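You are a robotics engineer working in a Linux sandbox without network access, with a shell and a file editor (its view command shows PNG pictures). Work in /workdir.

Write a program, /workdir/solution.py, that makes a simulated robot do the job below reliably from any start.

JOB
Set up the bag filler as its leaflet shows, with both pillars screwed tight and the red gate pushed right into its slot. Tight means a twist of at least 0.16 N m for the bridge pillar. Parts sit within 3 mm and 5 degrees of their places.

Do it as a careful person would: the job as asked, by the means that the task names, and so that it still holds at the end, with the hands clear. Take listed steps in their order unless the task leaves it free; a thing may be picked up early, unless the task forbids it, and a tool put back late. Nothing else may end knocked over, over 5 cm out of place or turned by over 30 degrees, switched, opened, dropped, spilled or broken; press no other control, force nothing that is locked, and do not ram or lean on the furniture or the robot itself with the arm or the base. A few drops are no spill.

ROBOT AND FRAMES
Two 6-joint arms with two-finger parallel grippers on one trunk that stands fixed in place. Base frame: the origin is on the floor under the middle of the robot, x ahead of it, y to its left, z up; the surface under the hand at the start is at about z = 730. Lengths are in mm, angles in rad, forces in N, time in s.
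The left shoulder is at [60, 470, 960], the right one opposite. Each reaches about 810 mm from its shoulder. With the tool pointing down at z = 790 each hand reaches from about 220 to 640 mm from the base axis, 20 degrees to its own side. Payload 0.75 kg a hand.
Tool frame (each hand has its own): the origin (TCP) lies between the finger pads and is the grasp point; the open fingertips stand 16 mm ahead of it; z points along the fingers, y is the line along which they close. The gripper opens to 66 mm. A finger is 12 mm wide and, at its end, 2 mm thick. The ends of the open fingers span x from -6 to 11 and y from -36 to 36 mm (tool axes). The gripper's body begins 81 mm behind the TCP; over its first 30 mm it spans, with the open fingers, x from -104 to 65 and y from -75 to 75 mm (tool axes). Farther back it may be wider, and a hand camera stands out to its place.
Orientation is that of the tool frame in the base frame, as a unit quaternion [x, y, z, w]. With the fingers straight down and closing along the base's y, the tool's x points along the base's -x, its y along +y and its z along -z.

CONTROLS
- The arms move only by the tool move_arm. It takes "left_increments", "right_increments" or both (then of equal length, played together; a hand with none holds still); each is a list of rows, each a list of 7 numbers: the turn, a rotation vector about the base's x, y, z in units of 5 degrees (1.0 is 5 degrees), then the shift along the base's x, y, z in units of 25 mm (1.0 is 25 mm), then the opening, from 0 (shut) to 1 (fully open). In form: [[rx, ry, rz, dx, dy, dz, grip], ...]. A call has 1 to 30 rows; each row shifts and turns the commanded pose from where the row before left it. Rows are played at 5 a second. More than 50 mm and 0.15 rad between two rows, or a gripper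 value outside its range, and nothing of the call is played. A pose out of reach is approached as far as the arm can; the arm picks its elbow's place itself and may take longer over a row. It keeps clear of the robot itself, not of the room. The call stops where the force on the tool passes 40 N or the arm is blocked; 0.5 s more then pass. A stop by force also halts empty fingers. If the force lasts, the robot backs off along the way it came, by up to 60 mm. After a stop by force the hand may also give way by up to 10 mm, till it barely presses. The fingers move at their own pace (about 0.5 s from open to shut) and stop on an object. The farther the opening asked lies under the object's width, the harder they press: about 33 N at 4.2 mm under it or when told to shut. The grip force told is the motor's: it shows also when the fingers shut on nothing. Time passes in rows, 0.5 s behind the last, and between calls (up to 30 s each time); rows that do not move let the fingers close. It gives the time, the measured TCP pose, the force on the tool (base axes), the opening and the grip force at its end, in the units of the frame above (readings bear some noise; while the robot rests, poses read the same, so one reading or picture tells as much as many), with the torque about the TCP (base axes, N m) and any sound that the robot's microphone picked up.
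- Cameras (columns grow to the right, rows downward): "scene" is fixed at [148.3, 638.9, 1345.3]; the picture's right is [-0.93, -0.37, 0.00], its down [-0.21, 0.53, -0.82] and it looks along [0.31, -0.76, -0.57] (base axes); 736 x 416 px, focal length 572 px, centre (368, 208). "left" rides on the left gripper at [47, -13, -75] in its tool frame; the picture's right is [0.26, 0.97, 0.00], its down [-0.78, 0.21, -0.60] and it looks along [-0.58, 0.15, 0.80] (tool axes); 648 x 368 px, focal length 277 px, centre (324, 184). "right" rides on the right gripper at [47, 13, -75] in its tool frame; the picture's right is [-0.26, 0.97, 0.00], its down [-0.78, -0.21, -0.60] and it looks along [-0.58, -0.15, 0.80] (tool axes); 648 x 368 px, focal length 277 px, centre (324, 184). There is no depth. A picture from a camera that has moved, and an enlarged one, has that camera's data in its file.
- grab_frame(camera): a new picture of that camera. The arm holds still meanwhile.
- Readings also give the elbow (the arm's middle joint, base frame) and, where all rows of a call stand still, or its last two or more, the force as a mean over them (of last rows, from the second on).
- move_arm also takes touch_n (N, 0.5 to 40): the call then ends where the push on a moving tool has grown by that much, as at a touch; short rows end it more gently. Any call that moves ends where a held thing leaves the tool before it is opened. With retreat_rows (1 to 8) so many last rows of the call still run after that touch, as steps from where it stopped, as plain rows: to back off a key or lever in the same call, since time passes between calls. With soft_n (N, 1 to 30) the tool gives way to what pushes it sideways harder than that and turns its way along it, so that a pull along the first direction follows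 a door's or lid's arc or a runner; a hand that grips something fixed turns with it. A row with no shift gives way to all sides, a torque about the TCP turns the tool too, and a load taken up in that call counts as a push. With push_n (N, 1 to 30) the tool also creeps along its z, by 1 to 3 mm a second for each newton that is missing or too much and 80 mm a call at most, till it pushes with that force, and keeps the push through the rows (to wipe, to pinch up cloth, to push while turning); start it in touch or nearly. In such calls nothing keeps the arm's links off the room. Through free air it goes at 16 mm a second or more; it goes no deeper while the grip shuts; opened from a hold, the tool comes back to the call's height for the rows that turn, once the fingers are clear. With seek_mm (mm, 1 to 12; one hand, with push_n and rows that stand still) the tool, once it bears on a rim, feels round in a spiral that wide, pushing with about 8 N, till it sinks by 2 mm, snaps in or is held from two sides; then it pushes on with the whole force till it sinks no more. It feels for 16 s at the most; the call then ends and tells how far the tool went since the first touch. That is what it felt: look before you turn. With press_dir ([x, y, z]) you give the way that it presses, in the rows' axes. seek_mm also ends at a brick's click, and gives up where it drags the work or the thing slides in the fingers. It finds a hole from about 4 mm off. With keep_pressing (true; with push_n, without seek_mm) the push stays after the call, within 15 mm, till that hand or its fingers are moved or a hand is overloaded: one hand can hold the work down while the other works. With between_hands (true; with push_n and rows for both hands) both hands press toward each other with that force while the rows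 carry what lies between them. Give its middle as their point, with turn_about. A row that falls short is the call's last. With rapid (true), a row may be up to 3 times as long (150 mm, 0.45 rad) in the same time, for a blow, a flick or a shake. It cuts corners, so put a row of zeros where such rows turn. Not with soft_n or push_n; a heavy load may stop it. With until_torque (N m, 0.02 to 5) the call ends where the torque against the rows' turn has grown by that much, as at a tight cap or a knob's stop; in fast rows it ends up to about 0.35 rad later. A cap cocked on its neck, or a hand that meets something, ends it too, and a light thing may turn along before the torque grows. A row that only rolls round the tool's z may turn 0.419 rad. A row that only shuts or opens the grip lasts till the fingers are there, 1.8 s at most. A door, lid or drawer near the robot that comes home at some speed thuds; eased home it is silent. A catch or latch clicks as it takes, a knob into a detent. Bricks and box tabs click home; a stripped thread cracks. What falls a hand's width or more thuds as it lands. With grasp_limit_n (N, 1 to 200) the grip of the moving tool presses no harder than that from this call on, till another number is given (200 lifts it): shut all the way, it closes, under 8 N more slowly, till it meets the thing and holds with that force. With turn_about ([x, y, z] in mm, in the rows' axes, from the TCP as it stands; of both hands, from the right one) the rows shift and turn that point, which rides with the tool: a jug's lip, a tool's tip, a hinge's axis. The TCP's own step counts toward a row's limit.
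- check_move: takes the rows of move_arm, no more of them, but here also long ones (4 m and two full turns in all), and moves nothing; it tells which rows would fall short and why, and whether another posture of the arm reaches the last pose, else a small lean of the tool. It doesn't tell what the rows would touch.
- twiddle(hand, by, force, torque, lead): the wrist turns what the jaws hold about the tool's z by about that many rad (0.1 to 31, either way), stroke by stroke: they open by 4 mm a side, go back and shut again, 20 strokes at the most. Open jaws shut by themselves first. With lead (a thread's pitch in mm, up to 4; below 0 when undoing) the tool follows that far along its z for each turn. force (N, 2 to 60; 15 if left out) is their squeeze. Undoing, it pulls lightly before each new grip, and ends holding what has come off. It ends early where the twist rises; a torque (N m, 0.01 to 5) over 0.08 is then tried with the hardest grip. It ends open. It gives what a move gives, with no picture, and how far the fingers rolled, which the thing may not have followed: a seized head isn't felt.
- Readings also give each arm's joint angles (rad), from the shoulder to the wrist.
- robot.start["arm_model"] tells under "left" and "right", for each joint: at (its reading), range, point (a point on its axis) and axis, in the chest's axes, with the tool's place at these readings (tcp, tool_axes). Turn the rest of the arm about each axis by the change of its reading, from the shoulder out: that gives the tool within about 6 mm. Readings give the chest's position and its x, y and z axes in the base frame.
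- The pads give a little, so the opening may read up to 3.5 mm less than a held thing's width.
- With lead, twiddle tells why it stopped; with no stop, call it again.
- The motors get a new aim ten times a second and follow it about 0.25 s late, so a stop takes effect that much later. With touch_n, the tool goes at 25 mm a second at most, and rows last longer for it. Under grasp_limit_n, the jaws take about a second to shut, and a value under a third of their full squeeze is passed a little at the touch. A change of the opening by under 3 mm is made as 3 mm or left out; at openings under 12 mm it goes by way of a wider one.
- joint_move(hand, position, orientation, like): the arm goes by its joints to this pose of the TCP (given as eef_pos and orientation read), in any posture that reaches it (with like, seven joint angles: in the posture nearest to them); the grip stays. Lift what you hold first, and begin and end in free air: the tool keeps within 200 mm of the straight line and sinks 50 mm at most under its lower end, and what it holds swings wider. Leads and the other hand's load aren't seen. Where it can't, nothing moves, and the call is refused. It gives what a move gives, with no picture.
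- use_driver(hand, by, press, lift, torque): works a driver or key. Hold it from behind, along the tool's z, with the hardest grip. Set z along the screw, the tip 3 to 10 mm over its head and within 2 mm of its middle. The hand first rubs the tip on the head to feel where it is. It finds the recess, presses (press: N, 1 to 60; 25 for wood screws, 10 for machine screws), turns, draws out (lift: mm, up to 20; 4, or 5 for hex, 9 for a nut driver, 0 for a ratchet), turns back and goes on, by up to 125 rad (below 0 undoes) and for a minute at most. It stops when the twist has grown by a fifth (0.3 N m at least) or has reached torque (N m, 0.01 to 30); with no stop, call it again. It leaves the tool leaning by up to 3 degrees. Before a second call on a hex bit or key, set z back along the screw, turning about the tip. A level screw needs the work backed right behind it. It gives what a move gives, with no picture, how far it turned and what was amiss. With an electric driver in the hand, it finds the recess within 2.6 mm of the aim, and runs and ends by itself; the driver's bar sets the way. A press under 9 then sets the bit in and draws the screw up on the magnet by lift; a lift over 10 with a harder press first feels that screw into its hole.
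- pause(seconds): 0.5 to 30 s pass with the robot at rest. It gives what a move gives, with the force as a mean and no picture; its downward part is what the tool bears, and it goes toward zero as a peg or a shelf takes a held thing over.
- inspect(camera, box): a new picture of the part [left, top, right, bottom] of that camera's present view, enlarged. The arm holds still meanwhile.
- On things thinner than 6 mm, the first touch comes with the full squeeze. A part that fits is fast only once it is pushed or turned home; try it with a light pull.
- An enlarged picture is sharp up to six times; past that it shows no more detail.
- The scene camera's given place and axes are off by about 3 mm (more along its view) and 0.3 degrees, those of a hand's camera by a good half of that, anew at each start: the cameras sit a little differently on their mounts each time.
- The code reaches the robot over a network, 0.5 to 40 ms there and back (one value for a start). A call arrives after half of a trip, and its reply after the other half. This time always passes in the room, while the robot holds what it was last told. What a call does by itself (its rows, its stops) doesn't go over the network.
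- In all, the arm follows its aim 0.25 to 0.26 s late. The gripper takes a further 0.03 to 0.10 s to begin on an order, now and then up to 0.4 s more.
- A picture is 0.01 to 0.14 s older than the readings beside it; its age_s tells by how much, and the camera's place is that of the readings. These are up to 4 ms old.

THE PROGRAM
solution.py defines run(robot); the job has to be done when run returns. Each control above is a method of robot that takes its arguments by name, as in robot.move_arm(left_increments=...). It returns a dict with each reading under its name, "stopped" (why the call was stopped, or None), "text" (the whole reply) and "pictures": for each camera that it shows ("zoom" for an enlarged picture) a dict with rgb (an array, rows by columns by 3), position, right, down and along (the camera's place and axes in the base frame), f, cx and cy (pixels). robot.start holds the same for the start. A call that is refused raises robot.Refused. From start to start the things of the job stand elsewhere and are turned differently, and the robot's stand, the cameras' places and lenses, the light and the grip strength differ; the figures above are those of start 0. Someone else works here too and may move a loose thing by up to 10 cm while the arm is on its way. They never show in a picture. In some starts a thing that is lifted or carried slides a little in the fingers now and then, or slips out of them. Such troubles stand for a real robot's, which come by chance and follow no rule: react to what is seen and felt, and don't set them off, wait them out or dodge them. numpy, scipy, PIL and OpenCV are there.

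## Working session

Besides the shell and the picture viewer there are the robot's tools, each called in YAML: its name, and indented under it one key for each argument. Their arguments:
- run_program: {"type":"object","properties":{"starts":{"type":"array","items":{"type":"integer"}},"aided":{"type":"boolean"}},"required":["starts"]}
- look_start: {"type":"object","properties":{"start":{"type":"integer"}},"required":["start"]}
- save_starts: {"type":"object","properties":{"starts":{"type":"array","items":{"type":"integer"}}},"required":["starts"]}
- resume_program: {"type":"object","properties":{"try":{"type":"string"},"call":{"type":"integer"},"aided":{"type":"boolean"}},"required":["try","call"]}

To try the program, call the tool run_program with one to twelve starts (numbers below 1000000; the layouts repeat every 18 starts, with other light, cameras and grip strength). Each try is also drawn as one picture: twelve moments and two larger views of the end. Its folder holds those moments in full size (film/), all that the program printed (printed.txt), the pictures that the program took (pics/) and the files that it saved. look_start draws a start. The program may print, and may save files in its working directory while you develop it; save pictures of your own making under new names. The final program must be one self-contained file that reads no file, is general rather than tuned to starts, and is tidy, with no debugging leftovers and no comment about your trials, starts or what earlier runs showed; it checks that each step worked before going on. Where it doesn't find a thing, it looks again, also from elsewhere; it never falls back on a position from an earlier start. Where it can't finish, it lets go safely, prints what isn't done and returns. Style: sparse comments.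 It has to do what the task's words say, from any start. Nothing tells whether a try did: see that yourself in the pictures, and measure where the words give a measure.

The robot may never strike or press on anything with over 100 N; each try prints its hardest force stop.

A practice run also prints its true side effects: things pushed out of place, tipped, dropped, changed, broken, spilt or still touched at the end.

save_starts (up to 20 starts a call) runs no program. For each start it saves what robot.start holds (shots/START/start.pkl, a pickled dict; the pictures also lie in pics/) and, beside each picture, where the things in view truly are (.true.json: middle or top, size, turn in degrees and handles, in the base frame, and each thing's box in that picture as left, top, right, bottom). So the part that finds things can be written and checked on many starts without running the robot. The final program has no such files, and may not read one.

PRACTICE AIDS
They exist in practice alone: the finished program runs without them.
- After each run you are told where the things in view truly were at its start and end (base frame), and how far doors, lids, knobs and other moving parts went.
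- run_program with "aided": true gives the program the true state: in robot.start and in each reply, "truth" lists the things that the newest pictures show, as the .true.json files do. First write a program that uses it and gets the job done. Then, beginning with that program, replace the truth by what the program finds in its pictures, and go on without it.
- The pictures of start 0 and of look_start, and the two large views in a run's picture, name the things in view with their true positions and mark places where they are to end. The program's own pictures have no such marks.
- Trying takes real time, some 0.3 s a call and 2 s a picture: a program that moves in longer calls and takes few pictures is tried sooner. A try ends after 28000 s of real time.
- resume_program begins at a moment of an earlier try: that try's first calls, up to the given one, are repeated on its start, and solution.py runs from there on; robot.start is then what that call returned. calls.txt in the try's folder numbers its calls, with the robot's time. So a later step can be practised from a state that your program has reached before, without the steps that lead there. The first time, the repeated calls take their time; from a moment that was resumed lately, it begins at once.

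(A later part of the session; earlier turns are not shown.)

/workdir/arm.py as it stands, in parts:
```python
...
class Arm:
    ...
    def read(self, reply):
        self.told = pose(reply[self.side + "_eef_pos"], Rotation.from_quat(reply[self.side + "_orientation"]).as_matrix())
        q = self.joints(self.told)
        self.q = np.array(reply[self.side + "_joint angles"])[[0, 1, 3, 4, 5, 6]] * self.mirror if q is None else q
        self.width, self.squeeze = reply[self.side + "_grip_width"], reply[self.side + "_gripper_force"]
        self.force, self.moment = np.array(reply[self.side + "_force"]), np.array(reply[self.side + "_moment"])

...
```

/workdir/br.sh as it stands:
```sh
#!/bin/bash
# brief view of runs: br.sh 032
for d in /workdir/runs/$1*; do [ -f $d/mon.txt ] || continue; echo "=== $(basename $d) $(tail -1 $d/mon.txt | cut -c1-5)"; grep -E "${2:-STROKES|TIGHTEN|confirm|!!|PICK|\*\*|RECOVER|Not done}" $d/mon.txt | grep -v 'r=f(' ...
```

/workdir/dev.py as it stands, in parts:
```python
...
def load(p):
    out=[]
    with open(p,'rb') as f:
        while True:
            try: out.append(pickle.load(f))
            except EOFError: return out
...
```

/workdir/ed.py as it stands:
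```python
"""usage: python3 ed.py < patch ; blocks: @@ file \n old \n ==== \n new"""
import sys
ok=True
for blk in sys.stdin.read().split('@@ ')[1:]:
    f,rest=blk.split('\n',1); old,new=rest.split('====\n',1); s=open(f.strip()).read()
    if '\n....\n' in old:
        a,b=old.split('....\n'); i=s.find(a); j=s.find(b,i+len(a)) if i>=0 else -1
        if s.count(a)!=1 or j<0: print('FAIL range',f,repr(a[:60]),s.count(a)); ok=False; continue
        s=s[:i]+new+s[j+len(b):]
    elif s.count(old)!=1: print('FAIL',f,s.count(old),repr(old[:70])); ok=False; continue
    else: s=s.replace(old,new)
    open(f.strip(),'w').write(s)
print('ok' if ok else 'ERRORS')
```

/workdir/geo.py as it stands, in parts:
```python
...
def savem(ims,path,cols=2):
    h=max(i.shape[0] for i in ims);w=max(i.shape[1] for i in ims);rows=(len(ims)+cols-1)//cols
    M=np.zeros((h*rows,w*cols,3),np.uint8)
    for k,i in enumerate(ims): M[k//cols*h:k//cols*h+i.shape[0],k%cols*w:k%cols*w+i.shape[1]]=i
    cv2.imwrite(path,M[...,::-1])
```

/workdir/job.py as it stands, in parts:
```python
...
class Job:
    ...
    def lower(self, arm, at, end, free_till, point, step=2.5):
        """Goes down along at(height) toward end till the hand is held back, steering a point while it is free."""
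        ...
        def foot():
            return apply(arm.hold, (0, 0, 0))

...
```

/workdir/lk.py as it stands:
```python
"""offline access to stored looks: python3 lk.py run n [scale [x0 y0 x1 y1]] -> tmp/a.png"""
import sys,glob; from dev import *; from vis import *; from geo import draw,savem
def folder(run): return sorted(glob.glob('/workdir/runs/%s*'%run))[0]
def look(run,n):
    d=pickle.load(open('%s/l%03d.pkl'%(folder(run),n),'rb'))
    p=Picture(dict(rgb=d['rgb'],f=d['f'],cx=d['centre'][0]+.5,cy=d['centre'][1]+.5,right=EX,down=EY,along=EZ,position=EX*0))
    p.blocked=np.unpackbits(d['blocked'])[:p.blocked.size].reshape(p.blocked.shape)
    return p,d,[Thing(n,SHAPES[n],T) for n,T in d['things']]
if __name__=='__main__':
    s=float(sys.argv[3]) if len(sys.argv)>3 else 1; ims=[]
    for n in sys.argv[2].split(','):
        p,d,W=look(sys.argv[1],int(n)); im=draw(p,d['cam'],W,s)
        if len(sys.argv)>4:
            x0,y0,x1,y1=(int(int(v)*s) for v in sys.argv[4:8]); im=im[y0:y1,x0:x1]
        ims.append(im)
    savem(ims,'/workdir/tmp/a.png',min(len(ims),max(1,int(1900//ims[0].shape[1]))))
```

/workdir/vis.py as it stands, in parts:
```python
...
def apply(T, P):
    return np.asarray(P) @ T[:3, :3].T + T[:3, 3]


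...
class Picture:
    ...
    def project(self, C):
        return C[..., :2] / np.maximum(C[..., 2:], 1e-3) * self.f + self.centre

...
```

run_program:
  starts: [69,70,71,72,73,74,75,76,77,78,79,80]
  aided: true

```text
start 69: the program ran to its end; ended at 940 s after 757 calls; force stops 0; side effects: none; picture: runs/063_start69/film.png
truly, at the start (base frame, mm): catch cup middle [413.0, -93.0, 758.0], turned -105.0 degrees; hopper bridge middle [325.0, -22.0, 758.0], turned 87.0 degrees; slide gate middle [405.0, 128.0, 763.0], turned -90.0 degrees; button hopper middle [540.0, -290.0, 782.0], turned -90.0 degrees; hopper cover middle [333.0, -304.0, 754.0], turned 166.0 degrees; bridge pillar middle [550.0, 115.0, 788.0], turned -90.0 degrees; bridge pillar middle [550.0, 55.0, 788.0], turned -90.0 degrees; filler board middle [450.0, -100.0, 744.0], turned -90.0 degrees; filler base middle [510.0, -100.0, 753.0], turned -90.0 degrees
truly, at the end (base frame, mm): catch cup middle [510.0, -98.0, 774.0], turned -109.0 degrees; hopper bridge middle [506.0, -98.0, 840.0], turned -90.0 degrees; slide gate middle [492.0, -98.0, 854.0], turned -90.0 degrees; button hopper middle [511.0, -98.0, 882.0], turned -47.0 degrees; hopper cover middle [511.0, -98.0, 925.0], turned -133.0 degrees; bridge pillar middle [510.0, -167.0, 805.0], turned -117.0 degrees; bridge pillar middle [510.0, -31.0, 805.0], turned -97.0 degrees; filler board middle [451.0, -99.0, 744.0], turned -90.0 degrees
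The bag filler is set up.

start 70: the program ran to its end; ended at 841 s after 662 calls; force stops 0; side effects: none; picture: runs/063_start70/film.png
truly, at the start (base frame, mm): catch cup middle [420.0, 3.0, 758.0], turned -90.0 degrees; hopper bridge middle [373.0, -129.0, 760.0], turned 62.0 degrees; slide gate middle [406.0, 78.0, 763.0], turned -90.0 degrees; button hopper middle [540.0, -340.0, 782.0], turned -90.0 degrees; hopper cover middle [329.0, -283.0, 754.0], turned 90.0 degrees; bridge pillar middle [550.0, 65.0, 788.0], turned -90.0 degrees; bridge pillar middle [550.0, 5.0, 788.0], turned -90.0 degrees; filler board middle [450.0, -150.0, 744.0], turned -90.0 degrees; filler base middle [510.0, -150.0, 753.0], turned -90.0 degrees; bag filler leaflet middle [739.0, -247.0, 863.0], turned -91.0 degrees
truly, at the end (base frame, mm): catch cup middle [511.0, -148.0, 774.0], turned -121.0 degrees; hopper bridge middle [506.0, -149.0, 840.0], turned -90.0 degrees; slide gate middle [492.0, -148.0, 854.0], turned -90.0 degrees; button hopper middle [512.0, -148.0, 882.0], turned -34.0 degrees; hopper cover middle [511.0, -148.0, 925.0], turned 126.0 degrees; bridge pillar middle [511.0, -81.0, 805.0], turned -109.0 degrees; bridge pillar middle [511.0, -217.0, 805.0], turned -78.0 degrees; filler board middle [451.0, -149.0, 744.0], turned -90.0 degrees; filler base middle [511.0, -149.0, 753.0], turned -90.0 degrees
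The bag filler is set up.

start 71: the program ran to its end; ended at 812 s after 654 calls; force stops 0; side effects: none; picture: runs/063_start71/film.png
truly, at the start (base frame, mm): catch cup middle [370.0, 53.0, 758.0], turned -90.0 degrees; hopper bridge middle [320.0, -100.0, 760.0], turned -90.0 degrees; slide gate middle [356.0, 128.0, 763.0], turned -90.0 degrees; button hopper middle [490.0, -290.0, 782.0], turned -90.0 degrees; hopper cover middle [322.0, -298.0, 754.0], turned 116.0 degrees; bridge pillar middle [500.0, 115.0, 788.0], turned -90.0 degrees; bridge pillar middle [500.0, 55.0, 788.0], turned -90.0 degrees; filler board middle [400.0, -100.0, 744.0], turned -90.0 degrees; filler base middle [460.0, -100.0, 753.0], turned -90.0 degrees; bag filler leaflet middle [711.0, -185.0, 863.0], turned -99.0 degrees
truly, at the end (base frame, mm): catch cup middle [461.0, -98.0, 774.0], turned -130.0 degrees; hopper bridge middle [456.0, -99.0, 840.0], turned -90.0 degrees; slide gate middle [442.0, -99.0, 854.0], turned -91.0 degrees; button hopper middle [461.0, -98.0, 882.0], turned -101.0 degrees; hopper cover middle [461.0, -98.0, 925.0], turned 152.0 degrees; bridge pillar middle [461.0, -31.0, 805.0], turned -93.0 degrees; bridge pillar middle [460.0, -167.0, 805.0], turned -133.0 degrees; filler board middle [401.0, -99.0, 744.0], turned -90.0 degrees; filler base middle [461.0, -99.0, 753.0], turned -90.0 degrees
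The bag filler is set up.

start 72: the program ran to its end; ended at 910 s after 738 calls; force stops 0; side effects: none; picture: runs/063_start72/film.png
truly, at the start (base frame, mm): catch cup middle [342.0, 103.0, 758.0], turned 18.0 degrees; hopper bridge middle [320.0, -50.0, 760.0], turned -90.0 degrees; slide gate middle [356.0, 178.0, 763.0], turned -90.0 degrees; button hopper middle [490.0, -240.0, 782.0], turned -90.0 degrees; hopper cover middle [329.0, -230.0, 754.0], turned -117.0 degrees; bridge pillar middle [500.0, 165.0, 788.0], turned -90.0 degrees; bridge pillar middle [500.0, 105.0, 788.0], turned -90.0 degrees; filler board middle [400.0, -50.0, 744.0], turned -90.0 degrees; filler base middle [460.0, -50.0, 753.0], turned -90.0 degrees; bag filler leaflet middle [686.0, -122.0, 863.0], turned -89.0 degrees
truly, at the end (base frame, mm): catch cup middle [460.0, -50.0, 774.0], turned 10.0 degrees; hopper bridge middle [456.0, -50.0, 840.0], turned -91.0 degrees; slide gate middle [442.0, -50.0, 854.0], turned -91.0 degrees; button hopper middle [462.0, -50.0, 882.0], turned -43.0 degrees; hopper cover middle [463.0, -50.0, 925.0], turned -69.0 degrees; bridge pillar middle [459.0, -119.0, 805.0], turned -143.0 degrees; bridge pillar middle [461.0, 17.0, 805.0], turned -97.0 degrees
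The bag filler is set up.

start 73: the program ran to its end; ended at 928 s after 740 calls; force stops 0; side effects: none; picture: runs/063_start73/film.png
truly, at the start (base frame, mm): catch cup middle [401.0, 70.0, 758.0], turned -46.0 degrees; hopper bridge middle [362.0, -74.0, 759.0], turned -4.0 degrees; slide gate middle [406.0, 178.0, 763.0], turned -90.0 degrees; button hopper middle [540.0, -240.0, 782.0], turned -90.0 degrees; hopper cover middle [358.0, -227.0, 754.0], turned 60.0 degrees; bridge pillar middle [550.0, 165.0, 788.0], turned -90.0 degrees; bridge pillar middle [550.0, 105.0, 788.0], turned -90.0 degrees; filler board middle [450.0, -50.0, 744.0], turned -90.0 degrees; filler base middle [510.0, -50.0, 753.0], turned -90.0 degrees
truly, at the end (base frame, mm): catch cup middle [510.0, -50.0, 774.0], turned -85.0 degrees; hopper bridge middle [505.0, -50.0, 840.0], turned -91.0 degrees; slide gate middle [491.0, -50.0, 854.0], turned -91.0 degrees; button hopper middle [511.0, -50.0, 882.0], turned -59.0 degrees; hopper cover middle [510.0, -50.0, 925.0], turned 103.0 degrees; bridge pillar middle [509.0, -119.0, 805.0], turned -145.0 degrees; bridge pillar middle [511.0, 17.0, 805.0], turned -115.0 degrees
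The bag filler is set up.

start 74: the program ran to its end; ended at 877 s after 717 calls; force stops 0; side effects: none; picture: runs/063_start74/film.png
truly, at the start (base frame, mm): catch cup middle [370.0, 53.0, 758.0], turned -90.0 degrees; hopper bridge middle [297.0, 6.0, 758.0], turned -94.0 degrees; slide gate middle [356.0, 128.0, 763.0], turned -90.0 degrees; button hopper middle [490.0, -290.0, 782.0], turned -90.0 degrees; hopper cover middle [283.0, -206.0, 754.0], turned -161.0 degrees; bridge pillar middle [500.0, 115.0, 788.0], turned -90.0 degrees; bridge pillar middle [500.0, 55.0, 788.0], turned -90.0 degrees; filler board middle [400.0, -100.0, 744.0], turned -90.0 degrees; filler base middle [460.0, -100.0, 753.0], turned -90.0 degrees; bag filler leaflet middle [695.0, -14.0, 863.0], turned -93.0 degrees
truly, at the end (base frame, mm): catch cup middle [461.0, -100.0, 774.0], turned -132.0 degrees; hopper bridge middle [456.0, -99.0, 840.0], turned -90.0 degrees; slide gate middle [441.0, -99.0, 854.0], turned -91.0 degrees; button hopper middle [461.0, -98.0, 882.0], turned -100.0 degrees; hopper cover middle [461.0, -99.0, 925.0], turned -138.0 degrees; bridge pillar middle [461.0, -31.0, 805.0], turned -96.0 degrees; bridge pillar middle [460.0, -167.0, 805.0], turned -70.0 degrees; filler board middle [401.0, -99.0, 744.0], turned -90.0 degrees; filler base middle [460.0, -99.0, 753.0], turned -90.0 degrees
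The bag filler is set up.

start 75: the program ran to its end; ended at 796 s after 585 calls; force stops 0; side effects: none; picture: runs/063_start75/film.png
truly, at the start (base frame, mm): catch cup middle [370.0, 153.0, 758.0], turned -90.0 degrees; hopper bridge middle [320.0, 0.0, 760.0], turned -90.0 degrees; slide gate middle [356.0, 228.0, 763.0], turned -90.0 degrees; button hopper middle [490.0, -190.0, 782.0], turned -90.0 degrees; hopper cover middle [350.0, -190.0, 754.0], turned -90.0 degrees; bridge pillar middle [500.0, 215.0, 788.0], turned -90.0 degrees; bridge pillar middle [500.0, 155.0, 788.0], turned -90.0 degrees; filler board middle [400.0, 0.0, 744.0], turned -90.0 degrees; filler base middle [460.0, 0.0, 753.0], turned -90.0 degrees; bag filler leaflet middle [696.0, 85.0, 863.0], turned -85.0 degrees
truly, at the end (base frame, mm): catch cup middle [461.0, 0.0, 774.0], turned -110.0 degrees; hopper bridge middle [456.0, 1.0, 840.0], turned -90.0 degrees; slide gate middle [442.0, 0.0, 854.0], turned -89.0 degrees; button hopper middle [462.0, 1.0, 882.0], turned -57.0 degrees; hopper cover middle [462.0, 2.0, 925.0], turned -42.0 degrees; bridge pillar middle [461.0, 69.0, 805.0], turned -105.0 degrees; bridge pillar middle [461.0, -67.0, 805.0], turned -143.0 degrees
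The bag filler is set up.

start 76: the program ran to its end; ended at 863 s after 694 calls; force stops 0; side effects: none; picture: runs/063_start76/film.png
truly, at the start (base frame, mm): catch cup middle [420.0, 153.0, 758.0], turned -90.0 degrees; hopper bridge middle [370.0, 0.0, 760.0], turned -90.0 degrees; slide gate middle [405.0, 228.0, 763.0], turned -90.0 degrees; button hopper middle [540.0, -190.0, 782.0], turned -90.0 degrees; hopper cover middle [379.0, -180.0, 754.0], turned 103.0 degrees; bridge pillar middle [550.0, 215.0, 788.0], turned -90.0 degrees; bridge pillar middle [550.0, 155.0, 788.0], turned -90.0 degrees; filler board middle [450.0, 0.0, 744.0], turned -90.0 degrees; filler base middle [510.0, 0.0, 753.0], turned -90.0 degrees
truly, at the end (base frame, mm): catch cup middle [510.0, -1.0, 774.0], turned -125.0 degrees; hopper bridge middle [506.0, -1.0, 840.0], turned -90.0 degrees; slide gate middle [492.0, -1.0, 854.0], turned -90.0 degrees; button hopper middle [511.0, 0.0, 882.0], turned -56.0 degrees; hopper cover middle [511.0, 1.0, 925.0], turned -161.0 degrees; bridge pillar middle [510.0, 67.0, 805.0], turned -108.0 degrees; bridge pillar middle [510.0, -69.0, 805.0], turned -152.0 degrees
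The bag filler is set up.

start 77: the program ran to its end; ended at 935 s after 775 calls; force stops 0; side effects: none; picture: runs/063_start77/film.png
truly, at the start (base frame, mm): catch cup middle [420.0, 103.0, 758.0], turned -90.0 degrees; hopper bridge middle [370.0, -50.0, 760.0], turned -90.0 degrees; slide gate middle [406.0, 178.0, 763.0], turned -90.0 degrees; button hopper middle [540.0, -240.0, 782.0], turned -90.0 degrees; hopper cover middle [330.0, -206.0, 754.0], turned -163.0 degrees; bridge pillar middle [550.0, 165.0, 788.0], turned -90.0 degrees; bridge pillar middle [550.0, 105.0, 788.0], turned -90.0 degrees; filler board middle [450.0, -50.0, 744.0], turned -90.0 degrees; filler base middle [510.0, -50.0, 753.0], turned -90.0 degrees
truly, at the end (base frame, mm): catch cup middle [511.0, -50.0, 774.0], turned -146.0 degrees; hopper bridge middle [506.0, -50.0, 840.0], turned -90.0 degrees; slide gate middle [492.0, -49.0, 854.0], turned -91.0 degrees; button hopper middle [511.0, -50.0, 882.0], turned -57.0 degrees; hopper cover middle [512.0, -50.0, 925.0], turned -91.0 degrees; bridge pillar middle [510.0, -118.0, 805.0], turned -144.0 degrees; bridge pillar middle [511.0, 18.0, 805.0], turned -114.0 degrees
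The bag filler is set up.

start 78: the program ran to its end; ended at 875 s after 730 calls; force stops 0; side effects: none; picture: runs/063_start78/film.png
truly, at the start (base frame, mm): catch cup middle [478.0, 44.0, 758.0], turned -121.0 degrees; hopper bridge middle [370.0, -100.0, 760.0], turned -90.0 degrees; slide gate middle [405.0, 128.0, 763.0], turned -90.0 degrees; button hopper middle [540.0, -290.0, 782.0], turned -90.0 degrees; hopper cover middle [400.0, -273.0, 754.0], turned 113.0 degrees; bridge pillar middle [550.0, 115.0, 788.0], turned -90.0 degrees; bridge pillar middle [550.0, 55.0, 788.0], turned -90.0 degrees; filler board middle [450.0, -100.0, 744.0], turned -90.0 degrees; filler base middle [510.0, -100.0, 753.0], turned -90.0 degrees
truly, at the end (base frame, mm): catch cup middle [511.0, -99.0, 774.0], turned -151.0 degrees; hopper bridge middle [506.0, -98.0, 840.0], turned -91.0 degrees; slide gate middle [492.0, -98.0, 854.0], turned -91.0 degrees; button hopper middle [511.0, -98.0, 882.0], turned -33.0 degrees; hopper cover middle [512.0, -99.0, 925.0], turned 76.0 degrees; bridge pillar middle [510.0, -167.0, 805.0], turned -128.0 degrees; bridge pillar middle [511.0, -31.0, 805.0], turned -102.0 degrees; filler board middle [451.0, -99.0, 744.0], turned -90.0 degrees
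The bag filler is set up.

start 79: the program ran to its end; ended at 715 s after 567 calls; force stops 0; side effects: none; picture: runs/063_start79/film.png
truly, at the start (base frame, mm): catch cup middle [422.0, -5.0, 758.0], turned -90.0 degrees; hopper bridge middle [320.0, -150.0, 760.0], turned -90.0 degrees; slide gate middle [356.0, 78.0, 763.0], turned -90.0 degrees; button hopper middle [490.0, -340.0, 782.0], turned -90.0 degrees; hopper cover middle [337.0, -355.0, 754.0], turned -49.0 degrees; bridge pillar middle [500.0, 65.0, 788.0], turned -90.0 degrees; bridge pillar middle [500.0, 5.0, 788.0], turned -90.0 degrees; filler base middle [460.0, -150.0, 753.0], turned -90.0 degrees; filler board middle [400.0, -150.0, 744.0], turned -90.0 degrees
truly, at the end (base frame, mm): catch cup middle [460.0, -149.0, 774.0], turned -131.0 degrees; hopper bridge middle [455.0, -149.0, 840.0], turned -89.0 degrees; slide gate middle [441.0, -149.0, 854.0], turned -89.0 degrees; button hopper middle [460.0, -149.0, 882.0], turned -76.0 degrees; hopper cover middle [460.0, -148.0, 925.0], turned -24.0 degrees; bridge pillar middle [459.0, -81.0, 805.0], turned -116.0 degrees; bridge pillar middle [460.0, -217.0, 805.0], turned -115.0 degrees; filler board middle [401.0, -149.0, 744.0], turned -90.0 degrees; filler base middle [460.0, -149.0, 753.0], turned -89.0 degrees
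The bag filler is set up.

start 80: the program ran to its end; ended at 936 s after 750 calls; force stops 0; side effects: none; picture: runs/063_start80/film.png
truly, at the start (base frame, mm): catch cup middle [420.0, 103.0, 758.0], turned -90.0 degrees; hopper bridge middle [370.0, -50.0, 760.0], turned -90.0 degrees; slide gate middle [406.0, 178.0, 763.0], turned -90.0 degrees; button hopper middle [540.0, -240.0, 782.0], turned -90.0 degrees; hopper cover middle [345.0, -231.0, 754.0], turned -151.0 degrees; bridge pillar middle [550.0, 165.0, 788.0], turned -90.0 degrees; bridge pillar middle [550.0, 105.0, 788.0], turned -90.0 degrees; filler board middle [450.0, -50.0, 744.0], turned -90.0 degrees; filler base middle [510.0, -50.0, 753.0], turned -90.0 degrees; bag filler leaflet middle [733.0, -125.0, 863.0], turned -93.0 degrees
truly, at the end (base frame, mm): catch cup middle [510.0, -50.0, 774.0], turned -112.0 degrees; hopper bridge middle [505.0, -50.0, 840.0], turned -91.0 degrees; slide gate middle [491.0, -50.0, 854.0], turned -92.0 degrees; button hopper middle [510.0, -50.0, 882.0], turned -57.0 degrees; hopper cover middle [509.0, -50.0, 925.0], turned -80.0 degrees; bridge pillar middle [509.0, -119.0, 805.0], turned -130.0 degrees; bridge pillar middle [511.0, 17.0, 805.0], turned -102.0 degrees
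The bag filler is set up.
```

```bash
cd /workdir && ./br.sh 063 '!!|Not done|stopped' 130 | tr '\n' ' ' | sed 's/=== /\n/g'; echo; for d in runs/063_*; do echo -n "$(basename $d | cut -c10-):"; grep TIGHTEN $d/mon.txt | awk '{printf " %s",$3}'; echo -n " | "; done
```

```text
063_start69  757  
063_start70  662  
063_start71  654  
063_start72  738   441 !! watch Trouble the cup is no longer where it was 
063_start73  740   684 !! watch Trouble the cover has moved  689 !! watch Trouble the cover is no longer where it was 
063_start74  717   61 !! lift Trouble the pillar slid in the fingers 
063_start75  585   362 !! watch Trouble the bridge is no longer where it was 
063_start76  694  
063_start77  775  
063_start78  730  
063_start79  567  
063_start80  750   453 !! watch Trouble the cup is no longer where it was 
69: 0.28 0.05 0.28 | 70: 0.10 0.30 0.27 0.29 | 71: 0.12 0.33 0.02 0.28 | 72: 0.06 0.28 0.28 | 73: 0.08 0.29 0.28 | 74: 0.09 0.29 0.29 | 75: 0.06 0.30 0.28 | 76: 0.28 0.28 | 77: 0.07 0.32 0.03 0.30 | 78: 0.08 0.28 0.32 | 79: 0.07 0.29 0.06 0.28 | 80: 0.09 0.29 0.29 | 
```

```bash
cd /workdir && cat > endstat.py <<'EOF'
"""end offsets from the base: python3 endstat.py prefixes"""
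import sys,glob,re
from dev import *
rows=[]
for pre in sys.argv[1:]:
  for d in sorted(glob.glob('runs/%s*'%pre)):
    try: txt=open(d+'/mon.txt').read()
    except: continue
    L=load(d+'/log.pkl'); seen={}
    for nm,k,r in L[-14:]:
        t=r.get('truth') or []; t=t['things'] if isinstance(t,dict) else t
        ps=[x for x in t if 'pillar' in x['name']]
        for x in t: seen[x['name'].split()[-1]]=x
        if len(ps)==2: seen['ps']=ps
    if 'cover' not in seen or seen['cover']['centre'][2]<900 or 'ps' not in seen: continue
    P=np.array([p['centre'][:2] for p in seen['ps']]); c=P.mean(0)
    if 'base' in seen: c=(2*c+seen['base']['centre'][:2])/3
    row=[np.array(seen[n]['centre'][:2])-c-o if n in seen else [np.nan]*2 for n,o in (('cup',0),('bridge',(-5,0)),('gate',(-19,0)),('hopper',0),('cover',0))]
    rows.append(np.array(row))
    if np.nanmax(np.linalg.norm(rows[-1],axis=1))>2.2: print(d,rows[-1].round(1).tolist())
R=np.array(rows); print(len(R)); print('mean',np.nanmean(R,0).round(2).tolist()); print('sd',np.nanstd(R,0).round(2).tolist()); print('max',np.nanmax(np.linalg.norm(R,axis=2),0).round(2))
print('cover-hopper',np.nanmean(R[:,4]-R[:,3],0),np.nanmax(np.linalg.norm(R[:,4]-R[:,3],axis=1)),'hopper-bridge',np.nanmean(R[:,3]-R[:,1],0),np.nanmax(np.linalg.norm(R[:,3]-R[:,1],axis=1)))
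EOF
python3 endstat.py 046 057 058 059 062 063; grep -E 'confirm (hopper|cover|bridge)' runs/063_start72/mon.txt runs/062_start68/mon.txt | sed 's/  */ /g' | cut -c1-140; python3 - <<'EOF'
import json,glob
f=sorted(glob.glob('/workdir/shots/0/pics/*scene*.true.json'))[0]
d=json.load(open(f)); d=d['things'] if isinstance(d,dict) else d
for t in d: print({k:v for k,v in t.items() if k!='box'})
EOF
```

```text
runs/046_start13 [[1.0, 1.0], [1.0, 0.0], [1.0, 1.0], [1.0, 1.0], [2.0, 1.0]]
runs/057_start24 [[1.0, 1.0], [1.0, 1.0], [0.0, 1.0], [1.0, 1.0], [2.0, 1.0]]
runs/057_start28 [[0.0, 0.0], [1.0, 0.0], [1.0, 1.0], [1.0, 1.0], [2.0, 1.0]]
runs/058_start36 [[0.0, 1.0], [0.0, 1.0], [0.0, 1.0], [1.0, 1.0], [1.0, 2.0]]
runs/058_start37 [[0.7, 0.0], [0.7, 0.0], [0.7, 1.0], [0.7, 1.0], [1.7, 2.0]]
runs/058_start44 [[1.0, 1.0], [1.0, 0.0], [1.0, 1.0], [1.0, 1.0], [2.0, 2.0]]
runs/059_start48 [[0.3, -1.0], [0.3, 0.0], [0.3, 0.0], [1.3, 0.0], [2.3, 0.0]]
runs/059_start50 [[0.0, 0.0], [0.0, 0.0], [-1.0, 1.0], [1.0, 1.0], [2.0, 1.0]]
runs/062_start62 [[0.0, 1.0], [0.0, 1.0], [0.0, 1.0], [1.0, 1.0], [1.0, 2.0]]
runs/062_start66 [[1.0, -1.0], [0.0, 0.0], [0.0, 0.0], [1.0, 0.0], [2.0, -1.0]]
runs/062_start67 [[1.0, 1.0], [1.0, 0.0], [0.0, 0.0], [1.0, 0.0], [2.0, 1.0]]
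runs/062_start68 [[0.0, 0.0], [0.0, 0.0], [0.0, 0.0], [1.0, 0.0], [2.0, 1.0]]
runs/063_start72 [[0.0, 1.0], [1.0, 1.0], [1.0, 1.0], [2.0, 1.0], [3.0, 1.0]]
runs/063_start76 [[0.0, 0.0], [1.0, 0.0], [1.0, 0.0], [1.0, 1.0], [1.0, 2.0]]
68
mean [[0.34, 0.26], [0.37, 0.37], [0.25, 0.54], [0.81, 0.62], [0.93, 0.78]]
sd [[0.46, 0.7], [0.38, 0.48], [0.4, 0.63], [0.44, 0.49], [0.81, 0.66]]
max [1.67 1.41 2.03 2.24 3.16]
cover-hopper [0.12 0.16] 1.4142135623730951 hopper-bridge [0.44 0.25] 1.4142135623730951
runs/063_start72/mon.txt: 531 confirm bridge [-0.65 0.28 0.24 0.13 0.22 -0.08] bridge 0.91/223 bridge 0.91/223 bridge 0.91/223
runs/063_start72/mon.txt: 693 confirm hopper [0.16 0.15 0.25 0.02 0.01 0. ] hopper 0.97/170 hopper 0.97/170 hopper 0.97/170
runs/063_start72/mon.txt: 734 confirm cover [ 0.74 0.95 0.24 0.16 -0.02 0. ] cover 0.73/104 cover 0.73/103 cover 0.73/104
runs/062_start68/mon.txt: 654 confirm bridge [ 0.17 1.27 0.26 0.1 -0.03 0.03] bridge 0.92/214 bridge 0.92/212 bridge 0.92/212
runs/062_start68/mon.txt: 777 confirm hopper [-0.01 1.3 0.76 -0.05 0.11 -0. ] hopper 0.96/150 hopper 0.96/151 hopper 0.96/150
runs/062_start68/mon.txt: 814 confirm cover [0.86 1.4 0.29 0.11 0.07 0. ] cover 0.63/87 cover 0.63/88 cover 0.63/87
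{'name': 'catch cup', 'centre': [342.0, 103.0, 758.0], 'size': [51.0, 51.0, 38.0], 'yaw': 18.0, 'tilt': 0, 'foot_top_z': [739.0, 777.0]}
{'name': 'hopper bridge', 'centre': [320.0, -50.0, 760.0], 'size': [166.0, 56.0, 38.0], 'yaw': -90.0, 'tilt': 0, 'foot_top_z': [741.0, 779.0]}
{'name': 'slide gate', 'centre': [356.0, 178.0, 763.0], 'size': [34.0, 74.0, 24.0], 'yaw': -90.0, 'tilt': 0, 'foot_top_z': [751.0, 775.0]}
{'name': 'button hopper', 'centre': [490.0, -240.0, 782.0], 'size': [84.0, 84.0, 70.0], 'yaw': -90.0, 'tilt': 0, 'foot_top_z': [747.0, 817.0]}
{'name': 'hopper cover', 'centre': [329.0, -230.0, 754.0], 'size': [86.0, 86.0, 30.0], 'yaw': -117.0, 'tilt': 0, 'foot_top_z': [739.0, 769.0]}
{'name': 'bridge pillar', 'centre': [500.0, 165.0, 788.0], 'size': [24.0, 24.0, 99.0], 'yaw': -90.0, 'tilt': 0, 'foot_top_z': [739.0, 838.0]}
{'name': 'bridge pillar', 'centre': [500.0, 105.0, 788.0], 'size': [24.0, 24.0, 99.0], 'yaw': -90.0, 'tilt': 0, 'foot_top_z': [739.0, 838.0]}
{'name': 'filler base', 'centre': [460.0, -50.0, 753.0], 'size': [190.0, 100.0, 28.0], 'yaw': -90.0, 'tilt': 0, 'foot_top_z': [739.0, 767.0]}
{'name': 'filler board', 'centre': [400.0, -50.0, 744.0], 'size': [540.0, 320.0, 29.0], 'yaw': -90.0, 'tilt': 0, 'foot_top_z': [730.0, 759.0]}
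{'name': 'bag filler leaflet', 'centre': [686.0, -122.0, 863.0], 'size': [420.0, 193.0, 265.0], 'yaw': -89.0, 'tilt': 0, 'foot_top_z': [730.0, 995.0]}
```

```bash
cd /workdir && cat > endstat2.py <<'EOF'
import sys,glob,re
from dev import *
rows=[];rows2=[]
for pre in sys.argv[1:]:
  for d in sorted(glob.glob('runs/%s*'%pre)):
    try: L=load(d+'/log.pkl')
    except: continue
    got=None
    for nm,k,r in L:
        t=r.get('truth') or []; t=t['things'] if isinstance(t,dict) else t
        ps=[x for x in t if 'pillar' in x['name'] and x['centre'][2]==805]; b=[x for x in t if x['name']=='filler base']
        if len(ps)==2 and b: got=np.mean([p['centre'][:2] for p in ps],0)-b[0]['centre'][:2]
        cv=[x for x in t if 'cover' in x['name'] and x['centre'][2]==925]
        last=(np.array(cv[0]['centre'][:2])-b[0]['centre'][:2]) if cv and b else None
        if last is not None: g2=(d,last)
    if got is not None: rows.append(got)
    if 'g2' in dir() and g2[0]==d: rows2.append(g2[1])
R=np.array(rows); print(len(R),R.mean(0),R.std(0)); R=np.array(rows2); print(len(R),R.mean(0),R.std(0),np.linalg.norm(R,axis=1).max())
EOF
python3 endstat2.py 046 057 058 059 062 063; for n in cup bridge hopper cover; do grep -h "confirm $n" runs/05[789]*/mon.txt runs/06[23]*/mon.txt | sed 's/.*\[ *\([^]]*\)\].*/\1/' | awk -v n=$n '{a+=$1;b+=$2;c+=$1*$1;d+=$2*$2;k++} END{print n,k,a/k,b/k,sqrt(c/k-a*a/k/k),sqrt(d/k-b*b/k/k)}'; done
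```

```text
71 [-0.01  0.  ] [0.31 0.  ]
68 [0.93 0.78] [0.83 0.66] 3.1622776601683795
cup 59 0.125085 0.244915 0.30172 0.520871
bridge 58 0.181379 0.18069 0.398101 0.391196
hopper 58 0.423448 0.445172 0.495805 0.474662
cover 57 0.594912 0.572807 0.579344 0.586137
```

```bash
cd /workdir && for s in 063_start72 062_start68 063_start76; do awk '/PICK hopper/{f=1} f' runs/$s/mon.txt | grep -E 'PICK|lower|look|grip|confirm|RELEASE' | sed 's/  */ /g; s/cam .*hold/hold/' | cut -c1-170 | awk '/lower/{g=1} /PICK/{g=0; print} g' | head -24; done
```

```text
 650 PICK hopper 1 right t12 w3 az36>83 to [462. -51. 847.] cost 0.5
 677 lower 2 to 20 reached 18.63 off [-0.32 -0.01 0.08 -0.09 0.13 0.14] F [-0.9 -1.2 1.9]
 678 look 125 r [422.3 -46.4 935.3] surp [-0.05 -0.06 -0.06 -0.03 -0.03 0. ] base [0.03 0.1 0.01] hopper 0.96/106 hopper 0.96/106 hopper 0.97/107 hopper 0.96/107 hopper 0
 688 lower 10 to -6 reached -0.49 off [-0.26 0.8 0.1 0.37 0.11 -0.37] F [ 3.9 2.8 13.3]
 689 look 126 r [422.3 -45.3 916.2] surp [-0.2 0.06 0.14 0. -0.02 0. ] base [ 0.18 -0.13 0.01] hopper 0.98/108 hopper 0.98/108 hopper 0.98/108 hopper 0.97/107 hopper 0.23
 689 RELEASE
 691 grip 20 19.60 0.10 shift [-0.1 -0.58 0. -0.08 0.08 -0. ]
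 693 look 127 r [422. -46.2 956. ] surp [ 0.03 -0.11 0.05 -0.03 0.04 0.04] base [-0.06 0.08 0.03] cam 0.87/136 base 0.84/80
 693 confirm hopper [0.16 0.15 0.25 0.02 0.01 0. ] hopper 0.97/170 hopper 0.97/170 hopper 0.97/170
 694 PICK cover 1 right t18 w23 az0>47 to [462. -51. 910.] cost 2.2
 719 lower 4 to 15 reached 14.55 off [ 0.17 -0.34 -0. 0.09 -0.03 -0.08] F [3.3 3.5 2. ]
 720 look 134 r [462.2 -51.8 955.9] surp [-0.06 -0.09 -0.1 -0.01 0.02 -0. ] base [ 0.02 0.07 -0. ] cover 0.68/76 cover 0.69/77 cover 0.69/77 cover 0.69/77 cover 0.15/11 h
 729 lower 9 to -6 reached 0.32 off [ 1.12 0.63 -0.01 0.75 -0.61 0.12] F [2.3 2.4 7.4]
 730 look 135 r [463.2 -50.6 941.8] surp [-0.04 0.02 -0.05 -0. 0. -0.02] base [ 0.07 -0.01 -0. ] cover 0.66/75 cover 0.67/76 cover 0.67/76 cover 0.12/12 cover 0.08/2 hold
 730 RELEASE
 732 grip 44 44.10 0.10 shift [-0.03 -0.16 0.12 -0.03 0.1 0.04]
 734 look 136 r [463.6 -50.7 980.3] surp [ 0.05 0.13 -0.19 -0.07 -0.01 -0.02] base [0. 0. 0.] cam 0.96/86 base 0.75/15
 734 confirm cover [ 0.74 0.95 0.24 0.16 -0.02 0. ] cover 0.73/104 cover 0.73/103 cover 0.73/104
 735 PICK hopper 1 right t30 w3 az24>61 to [523. 7. 847.] cost 2.3
 762 lower 4 to 20 reached 14.54 off [0.05 0.15 0.08 0.1 0.08 0.11] F [2.9 4.2 2.8]
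 763 look 124 r [487.7 26.6 931.3] surp [-0.05 0.26 0.16 0.03 0.04 0.04] base [-0.02 -0.22 -0.11] hopper 0.93/156 hopper 0.93/156 hopper 0.93/156 hopper 0.21/30 hopper 0.
 772 lower 9 to -6 reached -0.27 off [ 0.46 1.61 -0.12 0.23 -0.32 0.17] F [ 3.5 3.6 10.1]
 773 look 125 r [488.1 27.6 916.2] surp [-0.18 0.01 0.13 0. 0.01 0.03] base [ 0.12 -0.17 -0.12] hopper 0.86/134 hopper 0.87/135 hopper 0.86/132 hopper 0.18/26 hopper 0.22
 773 RELEASE
 775 grip 20 19.80 0.00 shift [ 0.62 0.4 -0.11 0.14 -0.04 -0.18]
 777 look 126 r [488.3 27. 956.8] surp [0.2 0.02 0.18 0.03 0.02 0.04] base [-0.12 0. 0.04] cam 0.86/154 base 0.85/41
 777 confirm hopper [-0.01 1.3 0.76 -0.05 0.11 -0. ] hopper 0.96/150 hopper 0.96/151 hopper 0.96/150
 778 PICK cover 1 right t36 w23 az144>49 to [523. 7. 910.] cost 5.2
 801 lower 2 to 15 reached 12.12 off [ 0.22 -0.56 0. -0.24 -0.13 -0.05] F [4.4 3.5 2.6]
 802 look 133 r [522.6 4.7 951.7] surp [ 0.51 0.32 0.19 -0.03 0.06 0.07] base [-0.16 -0.13 0.01] cover 0.84/99 cover 0.84/99 cover 0.84/99 cover 0.84/99 cover 0.05/2 hold
 809 lower 7 to -6 reached -0.03 off [ 0.73 1.07 -0.02 0.36 -0.07 -0.09] F [5.5 5.4 9.9]
 810 look 134 r [522.6 6.1 939.3] surp [ 0.15 0.23 -0.06 -0.01 0.01 0.03] base [0. 0. 0.] cover 0.81/96 cover 0.82/97 cover 0.81/96 cover 0.37/34 cover 0.00/0 hold [-0.61
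 810 RELEASE
 812 grip 44 43.90 0.10 shift [-0.9 -0.12 -0.16 0.12 0.23 0.12]
 814 look 135 r [522.7 6.6 978.5] surp [-0.12 0.01 -0.06 -0.01 0.04 0.04] base [0. 0. 0.] cam 0.91/53 base 0.00/0
 814 confirm cover [0.86 1.4 0.29 0.11 0.07 0. ] cover 0.63/87 cover 0.63/88 cover 0.63/87
 603 PICK hopper 1 right t30 w3 az36>71 to [510. 1. 847.] cost 2.4
 628 lower 3 to 20 reached 19.58 off [-0.72 1.54 0.21 0.13 0.28 0.39] F [2.2 1.6 2. ]
 629 look 110 r [471. 13.8 936.6] surp [ 0.02 0.03 0.02 -0.01 0.03 0.01] base [ 0.01 -0.01 -0.01] hopper 0.88/144 hopper 0.89/145 hopper 0.87/141 hopper 0.27/39 hopper 0.
 640 lower 11 to -6 reached 0.13 off [ 0.86 1.09 0.06 -0.07 0.11 -0.69] F [ 1.7 1.1 10.9]
 641 look 111 r [472.6 13.1 917. ] surp [-0.1 -0.07 0.05 0.02 0.02 -0.02] base [0.15 0.08 0.04] hopper 0.88/143 hopper 0.88/142 hopper 0.91/147 hopper 0.29/41 hopper 0.23
 641 RELEASE
 643 grip 20 19.90 0.00 shift [ 0.56 0.39 0.26 0.05 -0.17 0.07]
 645 look 112 r [472.5 13.3 956. ] surp [ 0. -0.06 -0.03 -0.01 0.02 0. ] base [0. 0. 0.] cam 0.92/131 base 0.86/19
 645 confirm hopper [ 0.34 0.27 0.33 0. 0.02 -0. ] hopper 0.92/144 hopper 0.94/148 hopper 0.94/148
 646 PICK cover 1 right t36 w23 az-48>47 to [510. 1. 910.] cost 5.2
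 676 lower 1 to 15 reached 13.55 off [-0.01 -0.54 -0. 0.11 0.11 0.29] F [3.5 2.2 2.9]
 677 look 119 r [507.6 -2.1 953.8] surp [ 0.04 0.07 -0.09 -0.01 0.01 0.01] base [-0.01 -0.01 0.04] cover 0.83/93 cover 0.83/93 cover 0.83/93 cover 0.83/93 cover 0.02/1 ho
 685 lower 8 to -6 reached 0.28 off [ 0.34 1.6 -0.04 0.47 -0.33 0.11] F [1.1 0.7 7.8]
 686 look 120 r [507.9 -0.3 940.6] surp [ 0.04 -0.19 0.04 0. 0.04 0.03] base [-0.1 0.19 0.01] cover 0.85/96 cover 0.85/96 cover 0.85/96 cover 0.25/13 cover 0.00/0 hold [ 
 686 RELEASE
 688 grip 44 44.10 0.20 shift [-0.25 -0.14 -0.83 -0.04 0.07 -0.02]
 690 look 121 r [507.5 -1.7 977.7] surp [ 0.06 0.19 0.03 0.03 -0.03 -0.03] base [0. 0. 0.] cam 1.00/42 base 0.00/0
 690 confirm cover [-0.27 1.04 0.19 0.07 0.05 0. ] cover 0.64/88 cover 0.64/88 cover 0.64/88
```

```bash
cd /workdir && python3 ed.py <<'EOF'
@@ job.py
            self.lower(arm, at, -6, depth + .5, foot())
====
            # Pressing down makes the hand slide outward, and a loosely fitting part with it.
            self.lower(arm, at, 1 if arm.held in (self.hopper, self.cover) else -6, depth + .5, foot())
EOF
cat > slides.py <<'EOF'
import sys,glob,re,numpy as np
for pre in sys.argv[1:]:
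  for d in sorted(glob.glob('runs/%s*'%pre)):
    try: txt=open(d+'/mon.txt').read().splitlines()
    except: continue
    part=None; out=[]
    for l in txt:
        if 'PICK' in l: part=l.split()[2]; last=np.zeros(3); k=0
        m=re.search(r' look .* hold \[([^\]]*)\]',l)
        if m:
            h=np.array(m.group(1).split(),float)[:3]; k+=1
            if np.linalg.norm(h-last)>2.5 and part!='gate': out.append('%s#%d@%s:%.0f'%(part,k,l.split()[0],np.linalg.norm(h-last)))
            last=h
        if '!!' in l and ('left the hand' in l or 'slipped' in l): out.append('OUT %s@%s'%(part,l.split()[0]))
    if out: print(d[5:],' '.join(out))
EOF
python3 slides.py 044 046 057 058 059 062 063
```

```text
ok
044_start4 hopper#1@789:3
044_start7 pillar#1@155:29 cover#2@526:3
046_start17 OUT hopper@653 cover#2@684:3
046_start18 pillar#1@30:18
057_start22 pillar#1@33:3
057_start27 pillar#2@41:6
058_start34 bridge#2@464:6 hopper#2@636:3
058_start37 cup#2@463:7
058_start41 pillar#1@73:14 pillar#1@113:16
059_start50 pillar#7@74:3
059_start52 bridge#2@439:5
059_start53 cover#2@646:5
059_start54 bridge#2@506:7
059_start55 bridge#1@545:5
062_start60 pillar#2@82:3
062_start61 hopper#1@470:3 cover#2@518:3
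062_start63 pillar#1@178:30 cup#2@442:4 cover#3@681:4
062_start67 cup#2@409:3 cover#2@660:3
062_start68 pillar#1@33:24
063_start69 bridge#2@484:5
063_start70 bridge#2@441:5
063_start71 cup#2@399:4 bridge#2@436:4
063_start73 cup#1@454:3
063_start74 pillar#1@35:16 cup#2@450:4
```

```bash
cd /workdir && grep -n -B1 -A1 "self.hopper, self.cover) else" job.py && cat > sl2.py <<'EOF'
import sys,glob
from dev import *
for d,a,b in (('044_start7',151,158),('046_start18',26,33),('058_start41',69,76),('058_start41',109,116),('062_start63',174,181),('062_start68',29,36),('063_start74',31,38),('059_start51',0,0),('057_start27',36,44)):
    L=load('runs/%s/log.pkl'%d)
    if not b:
        n=[int(l.split()[0]) for l in open('runs/%s/mon.txt'%d) if '!!' in l][0]; a,b=n-6,n+1
    print(d)
    for m in range(a,b):
        nm,k,r=L[m]
        if nm!='move_arm': continue
        s='left' if 'left_increments' in k else 'right'
        t=r.get('truth') or []; t=t['things'] if isinstance(t,dict) else t
        p=np.array(r[s+'_eef_pos']); ps=sorted([x for x in t if 'pillar' in x['name']],key=lambda x:np.linalg.norm(x['centre'][:2]-p[:2]))
        print('   ',m,r['t'],len(k[s+'_increments']),'z',p[2],'w',r[s+'_grip_width'],'F',r[s+'_gripper_force'],ps and (ps[0]['centre'][2],ps[0]['tilt']),r['stopped'] or '')
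EOF
python3 sl2.py
```

```text
376-            # Pressing down makes the hand slide outward, and a loosely fitting part with it.
377:            self.lower(arm, at, 1 if arm.held in (self.hopper, self.cover) else -6, depth + .5, foot())
378-            self.look(arm)
044_start7
    151 263.9 7 z 808.9 w 44.1 F 0.1 (788.0, 0) 
    153 265.5 1 z 807.7 w 22.8 F 32.2 (789.0, 0) 
    154 268.1 8 z 840.8 w 22.2 F 32.0 (793.0, 1) 
    156 269.4 3 z 837.1 w 22.2 F 32.2 (789.0, 1) 
    157 270.2 1 z 837.1 w 22.2 F 31.9 (789.0, 1) 
046_start18
    26 55.0 6 z 809.9 w 44.0 F 0.0 (788.0, 0) 
    28 56.1 1 z 809.2 w 22.6 F 33.0 (789.0, 0) 
    29 58.2 8 z 842.0 w 22.6 F 33.1 (804.0, 0) 
    31 59.1 1 z 861.1 w 22.6 F 33.5 (823.0, 0) 
058_start41
    69 99.7 1 z 810.0 w 44.0 F 0.0 (788.0, 0) 
    70 100.4 1 z 810.4 w 44.0 F 0.0 (788.0, 0) 
    71 101.3 1 z 810.6 w 22.8 F 32.6 (789.0, 0) 
    72 103.5 8 z 844.0 w 22.4 F 32.7 (807.0, 0) 
    74 104.6 1 z 858.8 w 22.4 F 33.0 (822.0, 1) 
058_start41
    109 132.5 1 z 810.3 w 44.5 F 0.0 (788.0, 0) 
    110 133.2 1 z 810.3 w 44.5 F 0.1 (788.0, 0) 
    111 134.2 1 z 809.8 w 22.4 F 32.9 (789.0, 0) 
    112 136.3 8 z 842.5 w 22.4 F 33.2 (806.0, 0) 
    114 137.3 1 z 858.3 w 22.4 F 32.8 (822.0, 0) 
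062_start63
    174 294.3 4 z 809.9 w 43.9 F 0.0 (788.0, 0) 
    176 295.4 1 z 809.5 w 22.9 F 27.8 (789.0, 0) 
    177 297.6 8 z 843.3 w 22.3 F 27.8 (793.0, 1) 
    179 298.8 2 z 839.4 w 22.3 F 28.1 (789.0, 1) 
    180 299.6 1 z 839.4 w 22.3 F 28.1 (789.0, 1) 
062_start68
    29 58.6 4 z 807.0 w 43.9 F 0.0 (788.0, 0) 
    31 60.2 1 z 806.7 w 22.6 F 30.0 (789.0, 1) 
    32 62.3 8 z 841.0 w 22.4 F 30.1 (798.0, 1) 
    34 63.9 4 z 831.5 w 22.4 F 30.2 (789.0, 1) 
    35 64.6 1 z 831.2 w 22.4 F 30.4 (789.0, 1) 
063_start74
    31 55.7 1 z 806.7 w 44.0 F 0.1 (788.0, 0) 
    32 56.4 1 z 806.9 w 44.0 F 0.1 (788.0, 0) 
    33 57.9 1 z 807.5 w 22.6 F 27.8 (789.0, 0) 
    34 59.8 7 z 840.2 w 22.6 F 27.8 (804.0, 0) 
    36 60.8 1 z 857.4 w 22.6 F 27.6 (822.0, 0) 
059_start51
    28 58.7 4 z 810.5 w 44.0 F 0.1 (788.0, 0) 
    30 59.8 1 z 809.8 w 22.9 F 22.5 (789.0, 1) 
    31 61.9 8 z 842.5 w 22.9 F 22.9 (821.0, 1) 
    33 63.8 6 z 868.8 w 0.0 F 18.1 (789.0, 41) stopped in row 4 (left hand): the held thing left the tool; the commanded pose is now the measured one
057_start27
    36 60.4 6 z 889.7 w 22.4 F 32.7 (867.0, 1) 
    37 62.4 6 z 873.9 w 22.4 F 33.4 (851.0, 9) 
    38 64.1 6 z 884.9 w 22.4 F 33.1 (863.0, 0) 
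    39 65.4 4 z 861.9 w 22.4 F 33.0 (838.0, 3) 
    42 67.5 3 z 850.7 w 22.4 F 33.0 (827.0, 1) 
    43 68.2 1 z 848.9 w 22.4 F 32.9 (824.0, 1) 
```

```bash
cd /workdir && cat > dv.py <<'EOF'
import sys; from lk import *
def cases(names=('hopper','pillar')):
    for d in sorted(glob.glob('runs/06[01]_*')):
        for n in names:
            try: name,last,tr,a,b=pickle.load(open('%s/drop_%s.pkl'%(d,n),'rb'))
            except FileNotFoundError: continue
            tr=tr['things'] if isinstance(tr,dict) else tr
            yield d[5:],n,last,[t for t in tr if t['name'].split()[-1]==n],a,b
if __name__=='__main__':
    ims=[]
    for run,n,last,tr,a,b in cases():
        if run.startswith('060') and n=='hopper' and run[-1] not in '027': continue
        t=max(tr,key=lambda t:t['tilt'])
        if not t['tilt']: continue
        best=None
        for k in range(a,b+1):
            p,d,W=look(run+'/',k) if 0 else look(run,k); uv=p.project(apply(inv(d['cam']),np.array(t['centre'])))
            s=np.linalg.norm((uv-[324,130])/[2,1])
            if best is None or s<best[0]: best=s,p,uv
        _,p,uv=best; im=cv2.getRectSubPix(p.rgb.astype(np.uint8),(200,160),tuple(np.clip(uv,[100,80],[548,288]).astype(float))); im=cv2.resize(im,None,fx=1.5,fy=1.5)
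        cv2.putText(im,'%s %s t%d'%(run[1:],n[0],t['tilt']),(3,14),0,.5,(255,0,0),1); ims.append(im)
    savem(ims,'tmp/a.png',5)
EOF
sed -i "s#def folder(run): return .*#def folder(run): return sorted(glob.glob('/workdir/runs/%s*'%run),key=len)[0]#" lk.py; python3 dv.py
```

```text
(no output)
```

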